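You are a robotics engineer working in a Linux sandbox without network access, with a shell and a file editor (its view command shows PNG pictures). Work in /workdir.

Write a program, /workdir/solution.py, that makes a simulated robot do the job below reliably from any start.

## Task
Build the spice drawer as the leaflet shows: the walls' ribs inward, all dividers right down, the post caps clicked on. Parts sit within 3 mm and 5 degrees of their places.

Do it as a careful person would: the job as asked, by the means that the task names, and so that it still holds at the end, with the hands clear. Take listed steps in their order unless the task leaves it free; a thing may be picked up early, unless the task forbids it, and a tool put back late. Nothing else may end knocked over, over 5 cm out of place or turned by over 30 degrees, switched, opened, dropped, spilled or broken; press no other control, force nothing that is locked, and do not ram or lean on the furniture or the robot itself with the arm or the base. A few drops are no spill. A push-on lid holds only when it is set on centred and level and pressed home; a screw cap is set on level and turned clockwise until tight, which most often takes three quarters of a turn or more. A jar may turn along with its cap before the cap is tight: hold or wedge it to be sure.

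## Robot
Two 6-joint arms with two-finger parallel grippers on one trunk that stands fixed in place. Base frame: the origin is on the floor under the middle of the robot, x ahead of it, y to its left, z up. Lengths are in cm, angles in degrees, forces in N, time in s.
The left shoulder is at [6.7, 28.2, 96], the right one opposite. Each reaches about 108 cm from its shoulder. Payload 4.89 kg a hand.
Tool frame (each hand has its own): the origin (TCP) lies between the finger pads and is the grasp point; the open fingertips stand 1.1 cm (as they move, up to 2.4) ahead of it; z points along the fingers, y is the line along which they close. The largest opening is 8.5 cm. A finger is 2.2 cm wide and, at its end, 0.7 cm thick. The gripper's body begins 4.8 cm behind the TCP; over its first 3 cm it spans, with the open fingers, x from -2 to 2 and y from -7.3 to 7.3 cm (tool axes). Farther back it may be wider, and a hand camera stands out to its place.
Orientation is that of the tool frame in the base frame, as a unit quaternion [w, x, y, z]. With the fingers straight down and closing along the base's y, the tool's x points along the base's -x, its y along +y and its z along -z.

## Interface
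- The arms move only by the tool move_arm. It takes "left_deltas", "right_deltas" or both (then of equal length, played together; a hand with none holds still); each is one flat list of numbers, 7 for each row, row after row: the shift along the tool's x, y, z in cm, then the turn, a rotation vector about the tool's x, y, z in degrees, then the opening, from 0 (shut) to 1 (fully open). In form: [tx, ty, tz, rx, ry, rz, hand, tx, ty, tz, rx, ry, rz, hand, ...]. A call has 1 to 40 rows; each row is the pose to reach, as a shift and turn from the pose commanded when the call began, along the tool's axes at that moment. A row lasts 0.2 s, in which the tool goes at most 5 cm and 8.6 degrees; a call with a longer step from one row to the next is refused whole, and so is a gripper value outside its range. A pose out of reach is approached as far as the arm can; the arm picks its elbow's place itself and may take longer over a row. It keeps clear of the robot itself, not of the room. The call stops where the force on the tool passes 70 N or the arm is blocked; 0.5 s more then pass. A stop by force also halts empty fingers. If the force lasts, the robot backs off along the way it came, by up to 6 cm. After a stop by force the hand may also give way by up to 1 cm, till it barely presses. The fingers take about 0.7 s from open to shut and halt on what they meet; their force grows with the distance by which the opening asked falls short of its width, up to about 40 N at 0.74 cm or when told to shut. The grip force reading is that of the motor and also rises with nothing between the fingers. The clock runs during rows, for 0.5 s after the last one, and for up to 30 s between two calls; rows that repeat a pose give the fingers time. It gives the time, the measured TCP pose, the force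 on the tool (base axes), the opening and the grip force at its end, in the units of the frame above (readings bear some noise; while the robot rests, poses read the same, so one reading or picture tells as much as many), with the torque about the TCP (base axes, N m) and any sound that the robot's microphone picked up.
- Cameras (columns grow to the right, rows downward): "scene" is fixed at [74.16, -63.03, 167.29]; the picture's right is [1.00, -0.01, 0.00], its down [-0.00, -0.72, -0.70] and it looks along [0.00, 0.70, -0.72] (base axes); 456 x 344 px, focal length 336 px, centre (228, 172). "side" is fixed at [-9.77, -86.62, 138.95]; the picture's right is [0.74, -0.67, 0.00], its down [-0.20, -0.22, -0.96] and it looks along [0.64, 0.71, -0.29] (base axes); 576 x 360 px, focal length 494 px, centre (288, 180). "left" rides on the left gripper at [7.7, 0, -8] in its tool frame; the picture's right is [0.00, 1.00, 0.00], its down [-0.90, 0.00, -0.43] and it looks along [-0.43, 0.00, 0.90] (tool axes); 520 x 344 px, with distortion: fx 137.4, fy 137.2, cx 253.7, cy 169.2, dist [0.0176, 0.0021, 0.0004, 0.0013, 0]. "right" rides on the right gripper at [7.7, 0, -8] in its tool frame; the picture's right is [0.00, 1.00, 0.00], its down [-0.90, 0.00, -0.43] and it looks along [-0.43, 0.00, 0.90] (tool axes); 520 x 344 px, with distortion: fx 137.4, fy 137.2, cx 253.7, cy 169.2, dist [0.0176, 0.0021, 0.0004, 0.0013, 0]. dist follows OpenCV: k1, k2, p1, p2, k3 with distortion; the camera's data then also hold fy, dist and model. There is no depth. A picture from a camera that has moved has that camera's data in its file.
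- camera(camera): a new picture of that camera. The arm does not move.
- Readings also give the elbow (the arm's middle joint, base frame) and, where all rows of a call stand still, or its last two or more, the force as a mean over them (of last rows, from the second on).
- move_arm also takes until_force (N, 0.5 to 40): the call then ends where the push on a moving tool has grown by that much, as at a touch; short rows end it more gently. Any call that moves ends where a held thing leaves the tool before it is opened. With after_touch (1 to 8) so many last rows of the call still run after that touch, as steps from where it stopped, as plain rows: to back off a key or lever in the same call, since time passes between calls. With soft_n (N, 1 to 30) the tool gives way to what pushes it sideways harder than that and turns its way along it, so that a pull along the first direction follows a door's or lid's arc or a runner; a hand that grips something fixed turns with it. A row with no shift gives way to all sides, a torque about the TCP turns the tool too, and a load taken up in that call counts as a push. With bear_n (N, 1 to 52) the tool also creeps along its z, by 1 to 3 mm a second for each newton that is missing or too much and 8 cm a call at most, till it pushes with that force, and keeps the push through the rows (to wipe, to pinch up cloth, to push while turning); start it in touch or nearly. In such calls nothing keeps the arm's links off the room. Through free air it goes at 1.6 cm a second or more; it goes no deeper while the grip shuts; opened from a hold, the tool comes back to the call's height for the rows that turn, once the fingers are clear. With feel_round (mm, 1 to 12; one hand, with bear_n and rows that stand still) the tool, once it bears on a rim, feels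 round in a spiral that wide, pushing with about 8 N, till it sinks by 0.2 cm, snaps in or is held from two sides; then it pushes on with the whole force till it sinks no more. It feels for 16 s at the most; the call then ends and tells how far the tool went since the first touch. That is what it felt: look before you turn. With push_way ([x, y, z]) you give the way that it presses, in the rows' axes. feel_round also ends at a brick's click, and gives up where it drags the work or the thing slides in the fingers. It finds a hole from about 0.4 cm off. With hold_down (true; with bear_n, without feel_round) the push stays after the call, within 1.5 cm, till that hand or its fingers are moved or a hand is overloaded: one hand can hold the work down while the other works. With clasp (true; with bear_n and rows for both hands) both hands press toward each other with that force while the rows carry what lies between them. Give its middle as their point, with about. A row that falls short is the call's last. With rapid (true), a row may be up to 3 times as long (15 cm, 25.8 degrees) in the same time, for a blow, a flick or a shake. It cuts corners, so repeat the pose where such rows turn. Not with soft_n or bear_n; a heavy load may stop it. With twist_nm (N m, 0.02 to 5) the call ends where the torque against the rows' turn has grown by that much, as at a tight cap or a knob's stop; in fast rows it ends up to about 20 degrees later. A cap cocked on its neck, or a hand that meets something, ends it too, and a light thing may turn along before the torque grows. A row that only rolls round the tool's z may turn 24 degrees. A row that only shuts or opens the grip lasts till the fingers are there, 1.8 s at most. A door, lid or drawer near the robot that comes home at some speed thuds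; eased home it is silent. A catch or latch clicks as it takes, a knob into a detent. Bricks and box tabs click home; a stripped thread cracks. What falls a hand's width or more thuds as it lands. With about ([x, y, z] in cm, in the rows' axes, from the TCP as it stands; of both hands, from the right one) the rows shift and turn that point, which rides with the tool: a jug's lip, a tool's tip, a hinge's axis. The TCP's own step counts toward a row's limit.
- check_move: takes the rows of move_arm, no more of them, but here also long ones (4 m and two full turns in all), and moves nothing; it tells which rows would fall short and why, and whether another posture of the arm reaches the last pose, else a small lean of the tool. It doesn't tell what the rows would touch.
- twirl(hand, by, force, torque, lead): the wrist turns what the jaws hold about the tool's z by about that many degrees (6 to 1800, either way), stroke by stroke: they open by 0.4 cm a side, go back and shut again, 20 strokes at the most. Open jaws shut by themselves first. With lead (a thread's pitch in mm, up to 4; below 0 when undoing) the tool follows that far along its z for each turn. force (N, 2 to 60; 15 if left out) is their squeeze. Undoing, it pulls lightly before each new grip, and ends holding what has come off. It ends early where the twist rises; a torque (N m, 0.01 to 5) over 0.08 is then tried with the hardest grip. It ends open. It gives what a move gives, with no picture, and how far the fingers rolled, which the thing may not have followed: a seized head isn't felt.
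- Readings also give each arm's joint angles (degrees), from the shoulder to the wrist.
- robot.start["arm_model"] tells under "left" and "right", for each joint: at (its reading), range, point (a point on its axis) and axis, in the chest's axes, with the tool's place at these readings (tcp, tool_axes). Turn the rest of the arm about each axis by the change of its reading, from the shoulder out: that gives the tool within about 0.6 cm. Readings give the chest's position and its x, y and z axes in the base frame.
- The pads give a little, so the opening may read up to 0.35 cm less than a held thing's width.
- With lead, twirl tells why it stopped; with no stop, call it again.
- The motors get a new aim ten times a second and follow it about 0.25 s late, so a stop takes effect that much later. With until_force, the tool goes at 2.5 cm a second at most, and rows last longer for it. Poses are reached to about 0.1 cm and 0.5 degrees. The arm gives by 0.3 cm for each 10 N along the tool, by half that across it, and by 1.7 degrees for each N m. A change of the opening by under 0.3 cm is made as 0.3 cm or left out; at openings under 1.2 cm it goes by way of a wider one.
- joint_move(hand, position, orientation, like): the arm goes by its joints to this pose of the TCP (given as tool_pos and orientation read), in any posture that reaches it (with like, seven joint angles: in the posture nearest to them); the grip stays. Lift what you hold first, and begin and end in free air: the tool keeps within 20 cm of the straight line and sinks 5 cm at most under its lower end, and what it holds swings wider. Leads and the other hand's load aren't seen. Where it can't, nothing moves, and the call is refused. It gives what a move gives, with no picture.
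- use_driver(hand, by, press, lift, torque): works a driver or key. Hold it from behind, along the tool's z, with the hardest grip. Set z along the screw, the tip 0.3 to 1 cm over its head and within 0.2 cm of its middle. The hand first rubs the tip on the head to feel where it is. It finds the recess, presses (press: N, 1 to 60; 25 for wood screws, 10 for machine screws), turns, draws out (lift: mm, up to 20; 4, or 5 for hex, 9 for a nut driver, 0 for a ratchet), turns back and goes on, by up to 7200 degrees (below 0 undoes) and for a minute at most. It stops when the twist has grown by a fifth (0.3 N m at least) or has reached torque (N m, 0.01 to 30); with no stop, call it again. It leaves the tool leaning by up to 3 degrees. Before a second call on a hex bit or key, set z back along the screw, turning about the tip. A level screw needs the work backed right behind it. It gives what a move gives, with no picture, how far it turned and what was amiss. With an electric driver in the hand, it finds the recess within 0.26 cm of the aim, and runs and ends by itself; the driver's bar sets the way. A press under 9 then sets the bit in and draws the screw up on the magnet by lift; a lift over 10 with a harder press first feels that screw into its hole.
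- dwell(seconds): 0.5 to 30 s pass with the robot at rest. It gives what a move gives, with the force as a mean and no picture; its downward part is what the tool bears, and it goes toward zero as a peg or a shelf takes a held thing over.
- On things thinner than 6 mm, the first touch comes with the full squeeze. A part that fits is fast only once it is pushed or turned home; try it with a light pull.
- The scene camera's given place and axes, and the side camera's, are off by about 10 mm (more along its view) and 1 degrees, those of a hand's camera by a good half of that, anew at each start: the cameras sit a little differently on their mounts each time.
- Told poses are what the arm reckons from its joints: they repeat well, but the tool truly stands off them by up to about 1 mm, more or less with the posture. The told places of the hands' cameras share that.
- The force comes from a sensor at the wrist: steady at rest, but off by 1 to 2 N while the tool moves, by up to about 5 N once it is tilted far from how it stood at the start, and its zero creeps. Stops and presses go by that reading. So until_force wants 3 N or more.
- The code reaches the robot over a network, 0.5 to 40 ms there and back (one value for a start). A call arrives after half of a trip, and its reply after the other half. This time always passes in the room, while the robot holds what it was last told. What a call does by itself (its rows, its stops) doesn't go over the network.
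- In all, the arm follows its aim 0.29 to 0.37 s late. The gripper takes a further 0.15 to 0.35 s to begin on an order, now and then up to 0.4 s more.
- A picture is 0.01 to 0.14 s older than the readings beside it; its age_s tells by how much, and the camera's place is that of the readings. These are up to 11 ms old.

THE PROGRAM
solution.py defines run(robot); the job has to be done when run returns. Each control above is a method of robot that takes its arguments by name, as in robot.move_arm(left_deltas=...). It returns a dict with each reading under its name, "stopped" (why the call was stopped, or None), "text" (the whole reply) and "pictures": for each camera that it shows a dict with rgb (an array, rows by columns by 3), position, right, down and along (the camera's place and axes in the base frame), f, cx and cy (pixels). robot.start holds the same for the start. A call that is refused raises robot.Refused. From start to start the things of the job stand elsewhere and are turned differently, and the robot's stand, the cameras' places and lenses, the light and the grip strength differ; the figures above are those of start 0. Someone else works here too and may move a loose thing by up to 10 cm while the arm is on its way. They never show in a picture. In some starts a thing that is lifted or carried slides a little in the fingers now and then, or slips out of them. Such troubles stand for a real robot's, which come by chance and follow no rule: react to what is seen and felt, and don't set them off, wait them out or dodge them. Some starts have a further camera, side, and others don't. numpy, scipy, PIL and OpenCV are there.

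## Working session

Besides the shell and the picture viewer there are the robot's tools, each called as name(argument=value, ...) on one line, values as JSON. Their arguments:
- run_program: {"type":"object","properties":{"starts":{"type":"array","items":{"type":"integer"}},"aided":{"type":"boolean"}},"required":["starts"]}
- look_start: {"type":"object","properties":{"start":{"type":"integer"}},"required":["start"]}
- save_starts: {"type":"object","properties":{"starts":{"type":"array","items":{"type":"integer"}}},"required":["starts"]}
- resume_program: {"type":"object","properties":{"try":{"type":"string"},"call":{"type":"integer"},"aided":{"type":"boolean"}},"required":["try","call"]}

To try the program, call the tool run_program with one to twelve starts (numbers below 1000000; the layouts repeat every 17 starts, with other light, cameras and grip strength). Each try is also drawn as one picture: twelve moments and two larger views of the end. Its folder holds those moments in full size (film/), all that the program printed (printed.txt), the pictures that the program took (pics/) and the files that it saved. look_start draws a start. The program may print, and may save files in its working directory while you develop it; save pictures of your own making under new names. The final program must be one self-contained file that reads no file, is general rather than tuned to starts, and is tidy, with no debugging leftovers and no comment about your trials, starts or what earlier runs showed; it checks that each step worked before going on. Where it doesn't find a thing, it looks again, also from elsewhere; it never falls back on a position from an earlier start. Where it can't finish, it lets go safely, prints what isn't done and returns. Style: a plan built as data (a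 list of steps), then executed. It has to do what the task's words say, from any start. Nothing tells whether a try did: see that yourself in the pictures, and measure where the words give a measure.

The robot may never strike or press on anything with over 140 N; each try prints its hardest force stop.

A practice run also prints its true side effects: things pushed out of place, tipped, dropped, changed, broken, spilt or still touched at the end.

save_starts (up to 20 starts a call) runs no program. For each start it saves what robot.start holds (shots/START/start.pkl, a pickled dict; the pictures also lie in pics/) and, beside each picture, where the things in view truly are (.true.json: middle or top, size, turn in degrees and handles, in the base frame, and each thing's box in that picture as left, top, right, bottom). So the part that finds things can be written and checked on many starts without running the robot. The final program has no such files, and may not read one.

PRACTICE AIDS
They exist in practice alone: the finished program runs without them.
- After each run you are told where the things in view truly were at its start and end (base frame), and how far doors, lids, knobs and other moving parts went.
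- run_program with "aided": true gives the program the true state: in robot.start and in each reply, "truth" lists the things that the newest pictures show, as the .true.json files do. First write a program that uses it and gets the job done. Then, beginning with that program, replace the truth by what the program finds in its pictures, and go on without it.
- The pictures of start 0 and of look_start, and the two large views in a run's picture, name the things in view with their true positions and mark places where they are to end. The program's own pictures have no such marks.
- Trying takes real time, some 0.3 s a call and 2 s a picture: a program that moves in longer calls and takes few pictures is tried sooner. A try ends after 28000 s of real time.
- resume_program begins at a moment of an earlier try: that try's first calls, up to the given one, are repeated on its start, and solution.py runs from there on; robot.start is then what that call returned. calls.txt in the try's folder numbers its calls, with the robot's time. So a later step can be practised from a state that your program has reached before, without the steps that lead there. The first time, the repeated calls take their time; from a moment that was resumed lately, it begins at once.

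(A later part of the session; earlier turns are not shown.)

run_program(starts=[0,1,2,3,4,7,8,9,11,12,13,16], aided=true)

```text
start 0: the program ran to its end; ended at 1129 s after 543 calls; force stops 0; side effects: none; picture: runs/014_start0/film.png
truly, at the start (base frame, cm): corner post middle [64.7, 28.4, 95.5], turned -40.0 degrees; corner post middle [62.5, -12.4, 95.5], turned -6.0 degrees; corner post middle [63.8, 39.0, 95.9], turned -90.0 degrees; corner post middle [63.8, -23.0, 95.9], turned -90.0 degrees; long wall middle [84.3, 40.6, 95.1], turned 0.0 degrees; short wall middle [84.3, -28.3, 95.1], turned 180.0 degrees; long wall middle [84.3, 44.2, 95.1], turned 0.0 degrees; short wall middle [84.3, -31.9, 95.1], turned 180.0 degrees; long divider middle [84.3, 29.5, 94.1], turned 0.0 degrees; long divider middle [84.3, 33.1, 94.1], turned 0.0 degrees; long divider middle [84.3, 36.7, 94.1], turned 0.0 degrees; cross divider middle [84.3, -13.5, 94.1], turned 0.0 degrees; cross divider middle [84.3, -17.1, 94.1], turned 0.0 degrees; cross divider middle [84.3, -20.7, 94.1], turned 0.0 degrees; cross divider middle [84.3, -24.3, 94.1], turned 0.0 degrees; post cap middle [65.9, 51.6, 91.6], turned 171.0 degrees
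truly, at the end (base frame, cm): corner post middle [59.9, 23.0, 95.9], turned -91.0 degrees; corner post middle [83.9, -7.0, 95.9], turned 90.0 degrees; corner post middle [59.8, -7.0, 95.9], turned -88.0 degrees; corner post middle [83.9, 23.0, 95.9], turned 0.0 degrees; long wall middle [83.6, 8.1, 96.1], turned 90.0 degrees; short wall middle [71.9, -6.6, 96.1], turned 0.0 degrees; long wall middle [60.1, 8.0, 96.1], turned -90.0 degrees; short wall middle [71.9, 0.1, 95.9], turned 180.0 degrees; long divider middle [84.6, 29.5, 94.1], turned 0.0 degrees; long divider middle [84.3, 33.0, 94.1], turned 0.0 degrees; long divider middle [84.3, 36.7, 94.1], turned 0.0 degrees; cross divider middle [84.3, -13.5, 94.1], turned 0.0 degrees; cross divider middle [84.3, -17.1, 94.1], turned 0.0 degrees; cross divider middle [84.3, -20.7, 94.1], turned 0.0 degrees; cross divider middle [84.3, -24.3, 94.1], turned 0.0 degrees; post cap middle [65.9, 51.6, 91.6], turned 171.0 degrees
Stopped, as a short wall is missing. Not done: slide in the short walls; push the frame back; click on the four caps; slide in the long dividers; slide in the cross dividers
c543 END real 1251 pics 191

start 1: the program ran to its end; ended at 760 s after 399 calls; force stops 0; side effects: none; picture: runs/014_start1/film.png
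truly, at the start (base frame, cm): corner post middle [67.1, 11.4, 93.3], turned -138.0 degrees; corner post middle [73.1, -27.9, 92.7], turned -71.0 degrees; corner post middle [69.8, 31.4, 95.5], turned -74.0 degrees; corner post middle [68.0, -45.3, 92.4], turned 0.0 degrees; long wall middle [89.3, 25.6, 95.1], turned 0.0 degrees; short wall middle [89.3, -43.3, 95.1], turned 180.0 degrees; long wall middle [89.3, 29.2, 95.1], turned 0.0 degrees; short wall middle [89.3, -46.9, 95.1], turned 180.0 degrees; long divider middle [89.3, 14.5, 94.1], turned 0.0 degrees; long divider middle [89.3, 18.1, 94.1], turned 0.0 degrees; long divider middle [89.3, 21.7, 94.1], turned 0.0 degrees; cross divider middle [89.3, -28.5, 94.1], turned 0.0 degrees; cross divider middle [89.3, -32.1, 94.1], turned 0.0 degrees; cross divider middle [89.3, -35.7, 94.1], turned 0.0 degrees; cross divider middle [89.3, -39.3, 94.1], turned 0.0 degrees; post cap middle [78.8, 38.2, 91.6], turned 70.0 degrees
truly, at the end (base frame, cm): corner post middle [94.3, -22.0, 95.9], turned -90.0 degrees; corner post middle [94.3, 8.0, 95.9], turned -180.0 degrees; corner post middle [70.3, 8.0, 95.9], turned 90.0 degrees; corner post middle [70.3, -22.0, 95.9], turned 91.0 degrees; long wall middle [89.5, 25.3, 95.1], turned 0.0 degrees; short wall middle [89.3, -43.3, 95.1], turned 180.0 degrees; long wall middle [76.6, 27.4, 95.9], turned -3.0 degrees; short wall middle [89.3, -46.9, 95.1], turned 180.0 degrees; long divider middle [89.3, 14.5, 94.1], turned 0.0 degrees; long divider middle [89.3, 18.1, 94.1], turned 0.0 degrees; long divider middle [89.5, 21.5, 94.1], turned 0.0 degrees; cross divider middle [89.3, -28.5, 94.1], turned 0.0 degrees; cross divider middle [89.3, -32.1, 94.1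], turned 0.0 degrees; cross divider middle [89.3, -35.7, 94.1], turned 0.0 degrees; cross divider middle [89.3, -39.3, 94.1], turned 0.0 degrees; post cap middle [78.8, 38.2, 91.6], turned 70.0 degrees
Stopped, as no hand can take a long wall from where it lies. Not done: slide in the near long wall; draw the frame within reach; slide in the far long wall; slide in the short walls; push the frame back; click on the four caps; slide in the long dividers; slide in the cross dividers
c399 END real 966 pics 152

start 2: the program ran to its end; ended at 1502 s after 784 calls; force stops 0; side effects: none; picture: runs/014_start2/film.png
truly, at the start (base frame, cm): corner post middle [59.8, 26.7, 95.5], turned -25.0 degrees; corner post middle [69.1, -23.5, 95.5], turned 177.0 degrees; corner post middle [63.8, 34.0, 95.9], turned -90.0 degrees; corner post middle [68.5, -31.5, 95.5], turned -137.0 degrees; long wall middle [84.3, 35.6, 95.1], turned 0.0 degrees; short wall middle [84.3, -33.3, 95.1], turned 180.0 degrees; long wall middle [84.3, 39.2, 95.1], turned 0.0 degrees; short wall middle [84.3, -36.9, 95.1], turned 180.0 degrees; long divider middle [84.3, 24.5, 94.1], turned 0.0 degrees; long divider middle [84.3, 28.1, 94.1], turned 0.0 degrees; long divider middle [84.3, 31.7, 94.1], turned 0.0 degrees; cross divider middle [84.3, -18.5, 94.1], turned 0.0 degrees; cross divider middle [84.3, -22.1, 94.1], turned 0.0 degrees; cross divider middle [84.3, -25.7, 94.1], turned 0.0 degrees; cross divider middle [84.3, -29.3, 94.1], turned 0.0 degrees; post cap middle [71.2, 46.9, 91.6], turned -40.0 degrees
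truly, at the end (base frame, cm): corner post middle [59.8, 18.3, 95.9], turned -89.0 degrees; corner post middle [60.3, -11.7, 95.9], turned -176.0 degrees; corner post middle [83.8, 18.7, 95.9], turned 1.0 degrees; corner post middle [84.8, -11.9, 97.1], turned -165.0 degrees; long wall middle [83.7, 3.8, 96.1], turned 91.0 degrees; short wall middle [71.8, 18.2, 96.1], turned -179.0 degrees; long wall middle [60.3, 3.3, 96.1], turned -89.0 degrees; short wall middle [72.1, -9.9, 93.3], turned -29.0 degrees; long divider middle [84.3, 24.5, 94.1], turned 0.0 degrees; long divider middle [84.3, 28.1, 94.1], turned 0.0 degrees; long divider middle [84.3, 31.7, 94.1], turned 0.0 degrees; cross divider middle [84.3, -18.7, 94.1], turned 0.0 degrees; cross divider middle [84.3, -22.1, 94.1], turned 0.0 degrees; cross divider middle [84.3, -25.7, 94.1], turned 0.0 degrees; cross divider middle [84.3, -29.3, 94.1], turned 0.0 degrees; post cap middle [71.2, 46.9, 91.6], turned -40.0 degrees
Stopped, as a short wall is missing. Not done: slide in the short walls; push the frame back; click on the four caps; slide in the long dividers; slide in the cross dividers
c784 END real 1787 pics 255

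start 3: the program crashed; ended at 466 s after 237 calls; force stops 0; side effects: none; picture: runs/014_start3/film.png
truly, at the start (base frame, cm): corner post middle [68.9, 22.3, 93.3], turned -162.0 degrees; corner post middle [70.6, -22.4, 92.8], turned -87.0 degrees; corner post middle [72.0, 43.6, 95.5], turned 172.0 degrees; corner post middle [71.0, -27.5, 92.9], turned 0.0 degrees; long wall middle [84.3, 35.6, 95.1], turned 0.0 degrees; short wall middle [84.3, -33.3, 95.1], turned 180.0 degrees; long wall middle [84.3, 39.2, 95.1], turned 0.0 degrees; short wall middle [84.3, -36.9, 95.1], turned 180.0 degrees; long divider middle [84.3, 24.5, 94.1], turned 0.0 degrees; long divider middle [84.3, 28.1, 94.1], turned 0.0 degrees; long divider middle [84.3, 31.7, 94.1], turned 0.0 degrees; cross divider middle [84.3, -18.5, 94.1], turned 0.0 degrees; cross divider middle [86.7, -22.1, 94.1], turned 0.0 degrees; cross divider middle [84.3, -25.6, 94.1], turned 0.0 degrees; cross divider middle [84.5, -29.3, 94.1], turned 0.0 degrees; post cap middle [66.1, 39.8, 91.6], turned -174.0 degrees
truly, at the end (base frame, cm): corner post middle [89.3, -12.1, 95.9], turned -90.0 degrees; corner post middle [65.3, 18.0, 95.9], turned -89.0 degrees; corner post middle [89.3, 18.0, 95.9], turned 90.0 degrees; corner post middle [65.3, -12.1, 95.9], turned 1.0 degrees; long wall middle [84.3, 35.6, 95.1], turned 0.0 degrees; short wall middle [84.3, -33.3, 95.1], turned 180.0 degrees; long wall middle [84.3, 39.2, 95.1], turned 0.0 degrees; short wall middle [84.3, -36.9, 95.1], turned 180.0 degrees; long divider middle [84.3, 24.5, 94.1], turned 0.0 degrees; long divider middle [84.3, 28.1, 94.1], turned 0.0 degrees; long divider middle [84.3, 31.7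, 94.1], turned 0.0 degrees; cross divider middle [84.3, -18.5, 94.1], turned 0.0 degrees; cross divider middle [86.7, -22.1, 94.1], turned 0.0 degrees; cross divider middle [84.3, -25.6, 94.1], turned 0.0 degrees; cross divider middle [84.5, -29.3, 94.1], turned 0.0 degrees; post cap middle [66.1, 39.8, 91.6], turned -174.0 degrees
c237 END real 825 pics 87
Traceback (most recent call last):
  File "solution.py", line 1790, in run
    try: _run(_Spy(robot))
         ~~~~^^^^^^^^^^^^^
  File "solution.py", line 1672, in run
    builder.attempt(action, *details)
    ~~~~~~~~~~~~~~~^^^^^^^^^^^^^^^^^^
  File "solution.py", line 1820, in _att
    return action(s, *details)
  File "solution.py", line 1715, in w
    o = fn(self, *a, **k)
  File "solution.py", line 1564, in install
    arm = self.fetch(part, HOMES[kind][number])
  File "solution.py", line 1338, in fetch
    views = self.inspect(self.scheme(part, place)[0], part)
  File "solution.py", line 1715, in w
    o = fn(self, *a, **k)
  File "solution.py", line 1260, in inspect
    self.locate(part, views)
    ~~~~~~~~~~~^^^^^^^^^^^^^
  File "solution.py", line 1742, in _loc
    try: _locate(s, part, views)
         ~~~~~~~^^^^^^^^^^^^^^^^
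  File "solution.py", line 1249, in locate
    mark = settle(part, loose_doubt(part), views, others, 3)
  File "solution.py", line 623, in settle
    refine({fit: doubt}, views, others, (5, 3, 2, 1.5))
    ~~~~~~^^^^^^^^^^^^^^^^^^^^^^^^^^^^^^^^^^^^^^^^^^^^^
  File "solution.py", line 593, in refine
    levers, offset, sure = (np.concatenate(column) for column in zip(*found))
    ^^^^^^^^^^^^^^^^^^^^
ValueError: not enough values to unpack (expected 3, got 0)

start 4: the program ran to its end; ended at 894 s after 453 calls; force stops 0; side effects: spice long wall on the floor; picture: runs/014_start4/film.png
truly, at the start (base frame, cm): corner post middle [63.8, 27.5, 95.9], turned -90.0 degrees; corner post middle [70.5, -21.4, 92.9], turned -90.0 degrees; corner post middle [63.8, 34.0, 95.9], turned -90.0 degrees; corner post middle [64.4, -32.1, 95.5], turned 34.0 degrees; long wall middle [84.3, 35.6, 95.1], turned 0.0 degrees; short wall middle [84.3, -33.3, 95.1], turned 180.0 degrees; long wall middle [84.3, 39.2, 95.1], turned 0.0 degrees; short wall middle [84.3, -36.9, 95.1], turned 180.0 degrees; long divider middle [84.3, 24.5, 94.1], turned 0.0 degrees; long divider middle [84.3, 28.1, 94.1], turned 0.0 degrees; long divider middle [84.3, 31.7, 94.1], turned 0.0 degrees; cross divider middle [84.3, -18.5, 94.1], turned 0.0 degrees; cross divider middle [85.9, -22.2, 94.1], turned 0.0 degrees; cross divider middle [84.3, -25.7, 94.1], turned 0.0 degrees; cross divider middle [84.3, -29.3, 94.1], turned 0.0 degrees; post cap middle [62.7, 39.2, 91.6], turned -8.0 degrees
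truly, at the end (base frame, cm): corner post middle [59.9, 18.0, 95.9], turned -92.0 degrees; corner post middle [59.9, -12.0, 95.9], turned -90.0 degrees; corner post middle [84.0, 18.0, 95.9], turned -90.0 degrees; corner post middle [84.0, -12.0, 95.9], turned -90.0 degrees; long wall middle [60.2, 2.9, 96.1], turned -90.0 degrees; short wall middle [84.3, -33.3, 95.1], turned 180.0 degrees; long wall middle [16.3, 51.8, 0.7], turned 115.0 degrees; short wall middle [84.3, -36.9, 95.1], turned 180.0 degrees; long divider middle [84.3, 24.3, 94.1], turned 0.0 degrees; long divider middle [84.1, 27.9, 94.1], turned 0.0 degrees; long divider middle [84.3, 31.7, 94.1], turned 0.0 degrees; cross divider middle [84.3, -18.5, 94.1], turned 0.0 degrees; cross divider middle [85.9, -22.2, 94.1], turned 0.0 degrees; cross divider middle [84.3, -25.7, 94.1], turned 0.0 degrees; cross divider middle [84.3, -29.3, 94.1], turned 0.0 degrees; post cap middle [62.7, 39.2, 91.6], turned -8.0 degrees
Stopped, as no hand can take a long wall from where it lies. Not done: slide in the far long wall; slide in the short walls; push the frame back; click on the four caps; slide in the long dividers; slide in the cross dividers
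c453 END real 1049 pics 170

start 7: the program ran to its end; ended at 1960 s after 1032 calls; force stops 0; side effects: none; picture: runs/014_start7/film.png
truly, at the start (base frame, cm): corner post middle [65.6, 24.5, 92.4], turned -157.0 degrees; corner post middle [73.7, -16.4, 95.5], turned 25.0 degrees; corner post middle [68.8, 39.0, 95.9], turned -90.0 degrees; corner post middle [72.8, -26.9, 95.5], turned 123.0 degrees; long wall middle [89.3, 40.6, 95.1], turned 0.0 degrees; short wall middle [89.3, -28.3, 95.1], turned 180.0 degrees; long wall middle [89.3, 44.2, 95.1], turned 0.0 degrees; short wall middle [89.3, -31.9, 95.1], turned 180.0 degrees; long divider middle [89.3, 29.5, 94.1], turned 0.0 degrees; long divider middle [89.3, 33.1, 94.1], turned 0.0 degrees; long divider middle [89.3, 36.7, 94.1], turned 0.0 degrees; cross divider middle [89.3, -13.5, 94.1], turned 0.0 degrees; cross divider middle [89.3, -17.1, 94.1], turned 0.0 degrees; cross divider middle [89.3, -20.7, 94.1], turned 0.0 degrees; cross divider middle [89.3, -24.3, 94.1], turned 0.0 degrees; post cap middle [74.3, 48.7, 91.6], turned 48.0 degrees
truly, at the end (base frame, cm): corner post middle [85.1, -7.1, 96.2], turned 100.0 degrees; corner post middle [84.6, 23.1, 95.9], turned 90.0 degrees; corner post middle [60.6, 23.1, 95.9], turned -180.0 degrees; corner post middle [60.7, -7.0, 95.9], turned 90.0 degrees; long wall middle [84.3, 8.2, 96.1], turned 91.0 degrees; short wall middle [79.4, -8.7, 95.9], turned -60.0 degrees; long wall middle [60.9, 8.1, 96.1], turned -90.0 degrees; short wall middle [70.3, 4.7, 94.0], turned -121.0 degrees; long divider middle [89.3, 29.5, 94.1], turned 0.0 degrees; long divider middle [89.3, 33.1, 94.1], turned 0.0 degrees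; long divider middle [89.3, 36.7, 94.1], turned 0.0 degrees; cross divider middle [89.3, -13.7, 94.1], turned 0.0 degrees; cross divider middle [89.3, -17.1, 94.1], turned 0.0 degrees; cross divider middle [89.3, -20.7, 94.1], turned 0.0 degrees; cross divider middle [89.3, -24.3, 94.1], turned 0.0 degrees; post cap middle [74.3, 48.7, 91.6], turned 48.0 degrees
Stopped, as a short wall is missing. Not done: slide in the short walls; push the frame back; click on the four caps; slide in the long dividers; slide in the cross dividers
c1032 END real 2271 pics 285

start 8: the program ran to its end; ended at 665 s after 323 calls; force stops 0; side effects: spice post on the floor; picture: runs/014_start8/film.png
truly, at the start (base frame, cm): corner post middle [73.7, 28.8, 95.4], turned -122.0 degrees; corner post middle [73.1, -22.2, 95.5], turned -112.0 degrees; corner post middle [68.8, 34.0, 95.9], turned -90.0 degrees; corner post middle [68.8, -28.0, 95.9], turned -90.0 degrees; long wall middle [89.3, 35.6, 95.1], turned 0.0 degrees; short wall middle [89.3, -33.3, 95.1], turned 180.0 degrees; long wall middle [89.3, 39.2, 95.1], turned 0.0 degrees; short wall middle [89.3, -36.9, 95.1], turned 180.0 degrees; long divider middle [89.3, 24.5, 94.1], turned 0.0 degrees; long divider middle [89.4, 28.1, 94.1], turned 0.0 degrees; long divider middle [89.3, 31.7, 94.1], turned 0.0 degrees; cross divider middle [89.3, -18.5, 94.1], turned 0.0 degrees; cross divider middle [89.3, -22.1, 94.1], turned 0.0 degrees; cross divider middle [89.3, -25.7, 94.1], turned 0.0 degrees; cross divider middle [89.3, -29.3, 94.1], turned 0.0 degrees; post cap middle [76.1, 44.6, 91.6], turned -168.0 degrees
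truly, at the end (base frame, cm): corner post middle [70.3, 18.0, 95.9], turned -180.0 degrees; corner post middle [70.3, -12.0, 95.9], turned -180.0 degrees; corner post middle [94.3, 18.0, 95.9], turned 0.0 degrees; corner post middle [58.9, 15.1, 1.4], turned 68.0 degrees; long wall middle [89.3, 35.6, 95.1], turned 0.0 degrees; short wall middle [89.3, -33.3, 95.1], turned 180.0 degrees; long wall middle [89.3, 39.2, 95.1], turned 0.0 degrees; short wall middle [89.3, -36.9, 95.1], turned 180.0 degrees; long divider middle [89.3, 24.5, 94.1], turned 0.0 degrees; long divider middle [89.4, 28.0, 94.1], turned 0.0 degrees; long divider middle [89.3, 31.7, 94.1], turned 0.0 degrees; cross divider middle [89.3, -18.5, 94.1], turned 0.0 degrees; cross divider middle [89.3, -22.1, 94.1], turned 0.0 degrees; cross divider middle [89.3, -25.7, 94.1], turned 0.0 degrees; cross divider middle [89.3, -29.3, 94.1], turned 0.0 degrees; post cap middle [76.1, 44.6, 91.6], turned -168.0 degrees
Stopped, as no hand can take a post from where it lies. Not done: set in the four posts; slide in the near long wall; draw the frame within reach; slide in the far long wall; slide in the short walls; push the frame back; click on the four caps; slide in the long dividers; slide in the cross dividers
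c323 END real 912 pics 126

start 9: the program ran to its end; ended at 874 s after 432 calls; force stops 0; side effects: none; picture: runs/014_start9/film.png
truly, at the start (base frame, cm): corner post middle [70.7, 26.1, 92.4], turned 2.0 degrees; corner post middle [69.7, -23.8, 95.5], turned -176.0 degrees; corner post middle [63.8, 34.0, 95.9], turned -90.0 degrees; corner post middle [63.8, -28.0, 95.9], turned -90.0 degrees; long wall middle [84.3, 35.6, 95.1], turned 0.0 degrees; short wall middle [84.3, -33.3, 95.1], turned 180.0 degrees; long wall middle [84.3, 39.2, 95.1], turned 0.0 degrees; short wall middle [84.3, -36.9, 95.1], turned 180.0 degrees; long divider middle [84.5, 24.5, 94.1], turned 1.0 degrees; long divider middle [84.4, 28.0, 94.1], turned 0.0 degrees; long divider middle [84.3, 31.7, 94.1], turned 0.0 degrees; cross divider middle [84.3, -18.5, 94.1], turned 0.0 degrees; cross divider middle [84.3, -22.1, 94.1], turned 0.0 degrees; cross divider middle [84.3, -25.7, 94.1], turned 0.0 degrees; cross divider middle [84.3, -29.3, 94.1], turned 0.0 degrees; post cap middle [58.9, 38.0, 91.6], turned -108.0 degrees
truly, at the end (base frame, cm): corner post middle [84.0, 18.0, 95.9], turned -180.0 degrees; corner post middle [84.0, -12.0, 95.9], turned 180.0 degrees; corner post middle [59.9, 17.9, 96.0], turned -93.0 degrees; corner post middle [60.0, -12.0, 95.9], turned -90.0 degrees; long wall middle [65.8, 21.8, 93.7], turned -9.0 degrees; short wall middle [84.3, -33.3, 95.1], turned 180.0 degrees; long wall middle [60.3, 2.9, 96.1], turned -90.0 degrees; short wall middle [84.3, -36.9, 95.1], turned 180.0 degrees; long divider middle [84.5, 24.5, 94.1], turned 1.0 degrees; long divider middle [84.4, 28.0, 94.1], turned 0.0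 degrees; long divider middle [84.3, 31.7, 94.1], turned 0.0 degrees; cross divider middle [84.3, -18.5, 94.1], turned 0.0 degrees; cross divider middle [84.3, -22.1, 94.1], turned 0.0 degrees; cross divider middle [84.3, -25.7, 94.1], turned 0.0 degrees; cross divider middle [84.3, -29.3, 94.1], turned 0.0 degrees; post cap middle [58.9, 38.0, 91.6], turned -108.0 degrees
Stopped, as no hand can take a long wall from where it lies. Not done: slide in the far long wall; slide in the short walls; push the frame back; click on the four caps; slide in the long dividers; slide in the cross dividers
c432 END real 1055 pics 155

start 11: the program ran to its end; ended at 907 s after 464 calls; force stops 0; side effects: none; picture: runs/014_start11/film.png
truly, at the start (base frame, cm): corner post middle [65.4, 17.9, 95.5], turned 91.0 degrees; corner post middle [65.9, -23.0, 95.5], turned -40.0 degrees; corner post middle [68.8, 29.0, 95.9], turned -90.0 degrees; corner post middle [72.6, -31.7, 95.5], turned 54.0 degrees; long wall middle [89.3, 30.7, 95.1], turned 0.0 degrees; short wall middle [89.3, -38.3, 95.1], turned -180.0 degrees; long wall middle [89.3, 34.3, 95.1], turned 0.0 degrees; short wall middle [89.3, -41.9, 95.1], turned -180.0 degrees; long divider middle [89.3, 19.5, 94.1], turned 0.0 degrees; long divider middle [89.3, 23.1, 94.1], turned 0.0 degrees; long divider middle [89.4, 26.7, 94.1], turned 0.0 degrees; cross divider middle [89.3, -23.5, 94.1], turned 0.0 degrees; cross divider middle [89.3, -27.1, 94.1], turned 0.0 degrees; cross divider middle [89.3, -30.7, 94.1], turned 0.0 degrees; cross divider middle [89.3, -34.3, 94.1], turned 0.0 degrees; post cap middle [66.1, 36.9, 91.6], turned 175.0 degrees
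truly, at the end (base frame, cm): corner post middle [60.6, 13.0, 95.9], turned 90.0 degrees; corner post middle [60.7, -17.0, 95.9], turned -90.0 degrees; corner post middle [84.6, 13.1, 95.9], turned -180.0 degrees; corner post middle [84.8, -16.9, 95.9], turned 88.0 degrees; long wall middle [61.0, -2.0, 96.1], turned -90.0 degrees; short wall middle [85.0, -26.0, 95.8], turned -178.0 degrees; long wall middle [84.3, -1.8, 96.1], turned 90.0 degrees; short wall middle [72.7, -16.5, 96.1], turned 0.0 degrees; long divider middle [89.3, 19.5, 94.1], turned 0.0 degrees; long divider middle [89.3, 23.1, 94.1], turned 0.0 degrees; long divider middle [89.4, 26.7, 94.1], turned 0.0 degrees; cross divider middle [89.3, -23.4, 94.1], turned 0.0 degrees; cross divider middle [89.3, -27.3, 94.1], turned 0.0 degrees; cross divider middle [89.3, -30.7, 94.1], turned 0.0 degrees; cross divider middle [89.3, -34.3, 94.1], turned 0.0 degrees; post cap middle [66.1, 36.9, 91.6], turned 175.0 degrees
Stopped, as no hand can take a short wall from where it lies. Not done: slide in the short walls; push the frame back; click on the four caps; slide in the long dividers; slide in the cross dividers
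c464 END real 1070 pics 163

start 12: the program ran to its end; ended at 1138 s after 568 calls; force stops 0; side effects: none; picture: runs/014_start12/film.png
truly, at the start (base frame, cm): corner post middle [66.7, 33.4, 95.5], turned -40.0 degrees; corner post middle [75.2, -13.3, 92.4], turned 79.0 degrees; corner post middle [68.8, 44.0, 95.9], turned -90.0 degrees; corner post middle [69.0, -27.4, 92.4], turned 30.0 degrees; long wall middle [89.3, 45.6, 95.1], turned 0.0 degrees; short wall middle [89.3, -23.3, 95.1], turned 180.0 degrees; long wall middle [89.3, 49.2, 95.1], turned 0.0 degrees; short wall middle [89.3, -26.9, 95.1], turned 180.0 degrees; long divider middle [89.3, 34.5, 94.1], turned 0.0 degrees; long divider middle [89.3, 38.1, 94.1], turned 0.0 degrees; long divider middle [89.3, 41.7, 94.1], turned 0.0 degrees; cross divider middle [89.3, -8.5, 94.1], turned 0.0 degrees; cross divider middle [89.4, -12.1, 94.1], turned 0.0 degrees; cross divider middle [89.4, -15.9, 94.1], turned 0.0 degrees; cross divider middle [89.3, -19.3, 94.1], turned 0.0 degrees; post cap middle [75.8, 54.3, 91.6], turned -42.0 degrees
truly, at the end (base frame, cm): corner post middle [60.7, 28.0, 95.9], turned -90.0 degrees; corner post middle [60.7, -2.0, 95.9], turned 91.0 degrees; corner post middle [84.7, 28.0, 95.9], turned 90.0 degrees; corner post middle [84.7, -2.0, 95.9], turned -180.0 degrees; long wall middle [84.3, 13.1, 96.1], turned 90.0 degrees; short wall middle [94.2, 4.7, 96.3], turned -179.0 degrees; long wall middle [61.0, 13.1, 96.1], turned -90.0 degrees; short wall middle [72.7, -1.6, 96.1], turned 0.0 degrees; long divider middle [89.3, 34.6, 94.1], turned 0.0 degrees; long divider middle [89.3, 38.1, 94.1], turned 0.0 degrees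; long divider middle [89.3, 41.7, 94.1], turned 0.0 degrees; cross divider middle [89.3, -8.5, 94.1], turned 0.0 degrees; cross divider middle [89.4, -12.1, 94.1], turned 0.0 degrees; cross divider middle [89.4, -15.9, 94.1], turned 0.0 degrees; cross divider middle [89.3, -19.3, 94.1], turned 0.0 degrees; post cap middle [75.8, 54.3, 91.6], turned -42.0 degrees
Stopped, as a short wall is missing. Not done: slide in the short walls; push the frame back; click on the four caps; slide in the long dividers; slide in the cross dividers
c568 END real 1299 pics 205

start 13: the program ran to its end; ended at 873 s after 440 calls; force stops 0; side effects: spice long wall on the floor; picture: runs/014_start13/film.png
truly, at the start (base frame, cm): corner post middle [71.3, 36.3, 92.4], turned -91.0 degrees; corner post middle [63.8, -11.5, 95.9], turned -90.0 degrees; corner post middle [63.8, 44.0, 95.9], turned -90.0 degrees; corner post middle [64.5, -22.0, 95.5], turned 73.0 degrees; long wall middle [84.3, 45.7, 95.1], turned 0.0 degrees; short wall middle [84.3, -23.3, 95.1], turned -180.0 degrees; long wall middle [84.3, 49.3, 95.1], turned 0.0 degrees; short wall middle [84.3, -26.9, 95.1], turned -180.0 degrees; long divider middle [84.3, 34.5, 94.1], turned 0.0 degrees; long divider middle [84.5, 38.1, 94.1], turned 0.0 degrees; long divider middle [84.3, 41.7, 94.1], turned 0.0 degrees; cross divider middle [84.3, -8.5, 94.1], turned 0.0 degrees; cross divider middle [84.3, -12.1, 94.1], turned 0.0 degrees; cross divider middle [84.3, -15.7, 94.1], turned 0.0 degrees; cross divider middle [84.3, -19.3, 94.1], turned 0.0 degrees; post cap middle [77.1, 54.6, 91.6], turned 111.0 degrees
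truly, at the end (base frame, cm): corner post middle [83.8, 28.0, 95.9], turned -90.0 degrees; corner post middle [59.8, 27.9, 95.9], turned -91.0 degrees; corner post middle [83.9, -2.0, 95.9], turned 90.0 degrees; corner post middle [59.8, -2.0, 95.9], turned 0.0 degrees; long wall middle [60.1, 12.9, 96.1], turned -90.0 degrees; short wall middle [84.3, -23.3, 95.1], turned -180.0 degrees; long wall middle [70.6, 104.1, 3.5], turned -18.0 degrees; short wall middle [84.3, -26.9, 95.1], turned -180.0 degrees; long divider middle [84.3, 34.5, 94.1], turned 0.0 degrees; long divider middle [84.5, 38.1, 94.1], turned 0.0 degrees; long divider middle [84.3, 41.7, 94.1], turned 0.0 degrees; cross divider middle [84.3, -8.5, 94.1], turned 0.0 degrees; cross divider middle [84.3, -12.1, 94.1], turned 0.0 degrees; cross divider middle [84.3, -15.7, 94.1], turned 0.0 degrees; cross divider middle [84.3, -19.3, 94.1], turned 0.0 degrees; post cap middle [78.2, 52.4, 91.6], turned 131.0 degrees
Stopped, as a long wall is missing. Not done: slide in the far long wall; slide in the short walls; push the frame back; click on the four caps; slide in the long dividers; slide in the cross dividers
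c440 END real 1068 pics 155

start 16: the program ran to its end; ended at 609 s after 320 calls; force stops 0; side effects: none; picture: runs/014_start16/film.png
truly, at the start (base frame, cm): corner post middle [68.6, 18.1, 95.1], turned 92.0 degrees; corner post middle [62.6, -27.8, 95.5], turned 174.0 degrees; corner post middle [63.8, 24.0, 95.9], turned -90.0 degrees; corner post middle [68.2, -44.0, 95.5], turned 163.0 degrees; long wall middle [84.3, 25.6, 95.1], turned 0.0 degrees; short wall middle [84.3, -43.3, 95.1], turned 180.0 degrees; long wall middle [84.3, 29.2, 95.1], turned 0.0 degrees; short wall middle [84.3, -46.9, 95.1], turned 180.0 degrees; long divider middle [84.3, 14.5, 94.1], turned 0.0 degrees; long divider middle [84.7, 18.1, 94.1], turned 0.0 degrees; long divider middle [84.3, 21.7, 94.1], turned 0.0 degrees; cross divider middle [84.3, -28.5, 94.1], turned 0.0 degrees; cross divider middle [84.3, -32.1, 94.1], turned 0.0 degrees; cross divider middle [84.3, -35.7, 94.1], turned 0.0 degrees; cross divider middle [84.3, -39.3, 94.1], turned 0.0 degrees; post cap middle [71.1, 34.3, 91.6], turned 131.0 degrees
truly, at the end (base frame, cm): corner post middle [72.1, 16.3, 92.4], turned -96.0 degrees; corner post middle [89.3, -22.1, 95.9], turned 180.0 degrees; corner post middle [65.3, 8.0, 95.9], turned -90.0 degrees; corner post middle [65.3, -22.0, 95.9], turned 90.0 degrees; long wall middle [84.3, 25.6, 95.1], turned 0.0 degrees; short wall middle [84.3, -43.3, 95.1], turned 180.0 degrees; long wall middle [84.3, 29.2, 95.1], turned 0.0 degrees; short wall middle [84.3, -46.9, 95.1], turned 180.0 degrees; long divider middle [84.7, 14.4, 94.1], turned 0.0 degrees; long divider middle [84.7, 18.1, 94.1], turned -1.0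 degrees; long divider middle [84.3, 21.7, 94.1], turned 0.0 degrees; cross divider middle [84.3, -28.5, 94.1], turned 0.0 degrees; cross divider middle [84.3, -32.1, 94.1], turned 0.0 degrees; cross divider middle [84.3, -35.7, 94.1], turned 0.0 degrees; cross divider middle [84.3, -39.3, 94.1], turned 0.0 degrees; post cap middle [71.1, 34.3, 91.6], turned 131.0 degrees
Stopped, as no hand can take a post from where it lies. Not done: set in the four posts; slide in the near long wall; draw the frame within reach; slide in the far long wall; slide in the short walls; push the frame back; click on the four caps; slide in the long dividers; slide in the cross dividers
c320 END real 880 pics 124
```

```bash
cd /workdir; for s in 0 1 2 3 4 7 8 9 11 12 13 16; do echo "== $s"; grep -E "!!|hand_over|stock \[" runs/014_start$s/log.txt | sed -E 's/^\[ *[0-9.]+ (c[0-9]+)\] */\1 /; s/(stock \[[^]]*\]) \[(\([^)]*\)).*/\1 \2/' | cut -c1-110 | tail -n +2 | uniq -f1 | head -24; done
```

```text
== 0
c257 !! Lost a long wall slipped out of the left hand
c303 stock [] ('long wall', [8.1, 0.5, 0.9, -80.1, -44.7, 45.9])
c314 hand_over left [12.  0.  0.]
c322 !! Lost a long wall is not where it was
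c323 !! Trouble the grip on a long wall does not suit its place
c363 stock [] ('long wall', [-9.1, 7.7, 0.4, 68.4, -70.1, -70.3])
c374 hand_over left [12.  0.  0.]
c456 !! Lost a short wall slipped out of the right hand
c501 stock ['short wall'] ('cap', [21.7, -7.7, -0.7, 0.0, 34.8, -0.1])
c501 !! Lost a short wall is missing
c543 stock ['short wall'] ('cap', [22.6, -7.9, -1.4, 0.4, 34.0, -0.2])
c543 !! Lost a short wall is missing
== 1
c58 !! Lost a cap slipped out of the right hand
c103 stock [] ('cap', [7.4, 8.4, 0.0, 0.0, -0.0, -0.0])
c200 !! Lost a post slipped out of the left hand
c246 stock [] ('post', [-10.4, 32.7, -0.4, 20.5, 36.2, -46.9])
c314 !! Lost a long wall slipped out of the left hand
c359 stock [] ('long wall', [14.0, 1.3, -1.7, -1.4, -0.3, -92.1])
c359 !! Lost no hand can take a long wall from where it lies
c399 stock ['long wall'] ('long wall', [10.1, -32.4, -1.2, -1.2, -127.1, 125.8])
c399 !! Lost no hand can take a long wall from where it lies
== 2
c101 !! Lost a post slipped out of the left hand
c148 stock [] ('post', [-17.3, 9.8, -0.2, -66.0, 70.6, 68.1])
c333 !! Lost a long wall slipped out of the left hand
c379 stock [] ('long wall', [3.1, 6.3, -0.1, -0.1, -0.3, 126.6])
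c423 !! Lost a short wall slipped out of the right hand
c469 stock [] ('short wall', [0.1, 23.6, -1.4, 0.1, 117.7, -136.2])
c591 !! Trouble a short wall does not go in
c608 !! Trouble something is in the way of a part being set down
c665 stock [] ('short wall', [-0.1, 24.1, -2.0, -1.0, 110.8, -140.8])
c697 !! Lost no hand can take a short wall from where it lies
c742 stock ['short wall'] ('cap', [-6.3, -44.5, -1.6, 0.0, 0.0, 0.0])
c742 !! Lost a short wall is missing
c784 stock ['short wall'] ('cap', [-6.3, -44.6, -1.6, 0.0, 0.0, 0.0])
c784 !! Lost a short wall is missing
== 3
c80 !! Lost a cap slipped out of the right hand
c126 stock [] ('cap', [10.4, -10.8, -0.0, 0.0, 0.0, -0.0])
== 4
c80 !! Lost a cap slipped out of the right hand
c126 stock [] ('cap', [15.5, -10.2, -1.6, 0.0, -0.0, 0.1])
c270 !! Lost a long wall slipped out of the left hand
c317 stock [] ('long wall', [15.1, 6.6, -1.3, 8.8, -8.7, -89.7])
c321 !! Lost a long wall is not where it was
c364 stock [] ('long wall', [-5.7, 46.4, -0.8, 2.4, 0.4, 0.0])
c410 !! Lost a long wall is not where it was
c453 stock [] ('long wall', [-19.2, 0.4, 1.2, -67.8, -70.7, 67.9])
c453 !! Lost no hand can take a long wall from where it lies
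== 7
c94 !! Lost a cap slipped out of the left hand
c141 stock [] ('cap', [-0.8, 7.4, -0.0, -0.0, 0.0, 0.1])
c273 !! Trouble a post does not go in
c275 !! Trouble the grip on a post does not suit its place
c324 stock [] ('cap', [-0.8, 7.4, -0.0, -0.0, 0.0, 0.1])
c357 !! Lost a post slipped out of the left hand
c402 stock [] ('post', [0.3, 13.4, 1.4, -28.1, 86.9, 26.6])
c682 !! Trouble a long wall does not go in
c739 stock [] ('cap', [-10.3, 7.4, 0.2, -0.0, -0.8, 0.2])
c801 !! Lost a short wall slipped out of the right hand
c847 stock [] ('short wall', [21.7, 9.1, -0.4, 3.3, -3.3, -88.7])
c952 !! Trouble a short wall does not go in
c969 !! Trouble something is in the way of a part being set down
c1032 stock ['short wall', 'short wall'] ('cap', [-19.7, 0.4, -0.0, 0.0, 0.0, 0.0])
c1032 !! Lost a short wall is missing
== 8
c135 !! Lost a post slipped out of the right hand
c181 stock ['post'] ('post', [-9.1, -25.2, -0.5, 0.1, 0.2, 68.0])
c237 !! Lost a post is missing
c283 stock ['post'] ('cap', [-8.9, -36.9, -1.6, 0.0, 0.0, 0.1])
c283 !! Lost a post is missing
c323 stock [] ('post', [18.0, -37.8, 6.4, 9.5, -154.4, 0.8])
c323 !! Lost no hand can take a post from where it lies
== 9
c80 !! Lost a cap slipped out of the left hand
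c126 stock [] ('cap', [0.9, 4.2, -0.0, 0.0, 0.0, 0.0])
c339 !! Lost a long wall slipped out of the left hand
c384 stock [] ('long wall', [-16.7, -33.1, -1.6, -9.8, -9.1, 89.8])
c388 !! Lost a long wall is not where it was
c432 stock [] ('long wall', [22.8, -0.1, -1.5, -67.8, -67.1, 70.5])
c432 !! Lost no hand can take a long wall from where it lies
== 11
c58 !! Lost a cap slipped out of the left hand
c103 stock [] ('cap', [2.4, -2.4, -0.0, 0.0, 0.0, -0.0])
c381 !! Lost a short wall slipped out of the right hand
c426 stock ['short wall'] ('cap', [-7.0, -2.4, 0.2, 1.9, 0.2, 0.0])
c426 !! Lost a short wall is missing
c464 stock [] ('short wall', [4.0, 1.6, -1.3, 4.4, -4.0, -89.6])
c464 !! Lost no hand can take a short wall from where it lies
== 12
c55 !! Lost the left hand missed its grip
c100 stock [] ('cap', [17.1, 7.7, -1.6, -0.0, 0.0, 0.0])
c154 !! Lost a post slipped out of the left hand
c199 stock [] ('post', [-9.0, 26.2, -0.5, -0.3, 0.2, -2.6])
c240 !! Lost a post slipped out of the left hand
c283 stock [] ('post', [3.3, 20.9, 3.8, 86.8, -84.2, 58.2])
c487 !! Lost a short wall slipped out of the right hand
c530 stock ['short wall'] ('cap', [-14.3, 5.0, 0.1, 0.6, -0.4, -104.9])
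c530 !! Lost a short wall is missing
c568 stock ['short wall'] ('cap', [-14.3, 5.0, 0.1, 0.6, -0.4, -104.9])
c568 !! Lost a short wall is missing
== 13
c100 !! Lost a post slipped out of the left hand
c147 stock [] ('post', [-19.0, 19.9, -0.2, 65.8, 70.5, -66.9])
c298 !! Lost a long wall slipped out of the left hand
c343 stock [] ('long wall', [-4.2, 50.6, -1.3, -37.3, 101.5, -105.2])
c395 !! Lost the left hand missed its grip
c440 stock ['long wall'] ('cap', [0.8, 39.4, -1.6, 0.0, 0.0, 0.0])
c440 !! Lost a long wall is missing
== 16
c101 !! Lost a post slipped out of the left hand
c148 stock [] ('post', [-8.6, 23.2, -0.2, -0.5, 89.3, 2.0])
c232 !! Lost no hand can take a post from where it lies
c278 stock [] ('post', [-8.6, 23.2, -0.2, -0.7, 89.3, 1.8])
c278 !! Lost no hand can take a post from where it lies
c320 stock [] ('post', [-8.6, 23.2, -0.2, -0.7, 90.0, 1.7])
c320 !! Lost no hand can take a post from where it lies
```

```bash
cd /workdir; ls; cat build.sh; wc -l src/* dev/*; ls runs | tail -30
```

```text
__pycache__
build.sh
dev
mont.py
pics
runs
shots
solution.py
src
start0
up.py
v
#!/bin/bash
# build.sh [dev files...]
cd /workdir; python - "$@" <<'P'
import sys,glob
fs=sorted(glob.glob('src/*.py'))+sys.argv[1:]
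open('solution.py','w').write('\n\n\n'.join(open(f).read().strip('\n') for f in fs)+'\n')
P
python -m py_compile solution.py; wc -l solution.py
    27 src/00_head.py
   130 src/10_geometry.py
   122 src/20_kit.py
   177 src/30_arm.py
   239 src/40_vision.py
   118 src/50_cell.py
   277 src/60_looking.py
    87 src/65_grasping.py
   242 src/70_handling.py
   211 src/75_building.py
    29 src/80_plan.py
    22 dev/cam.py
    82 dev/geo.py
    28 dev/kin.py
    34 dev/lib0.py
    65 dev/lib1.py
     5 dev/load.py
    18 dev/rectify.py
    52 dev/surv.py
    22 dev/t_base.py
    18 dev/t_base2.py
    24 dev/t_cal.py
     7 dev/t_cap.py
    21 dev/t_cap2.py
    14 dev/t_dbg.py
    28 dev/t_det.py
     5 dev/t_false.py
    32 dev/t_hole.py
    17 dev/t_miss.py
    41 dev/t_mock.py
    14 dev/t_mock0.py
    31 dev/t_mock2.py
    37 dev/t_plan.py
     9 dev/t_plan2.py
    29 dev/t_plan3.py
    31 dev/t_post.py
    18 dev/t_show.py
    11 dev/t_stock.py
     8 dev/t_tmp.py
    31 dev/x_drop.py
    12 dev/x_exp.py
   110 dev/x_log.py
    20 dev/x_survey.py
  2555 total
010_start16
010_start2
010_start7
010_start8
010_start9
011_start0
011_start2
011_start3
011_start7
012_start0
012_start1
012_start12
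012_start13
012_start14
012_start2
012_start7
012_start9
013_start13
014_start0
014_start1
014_start11
014_start12
014_start13
014_start16
014_start2
014_start3
014_start4
014_start7
014_start8
014_start9
```

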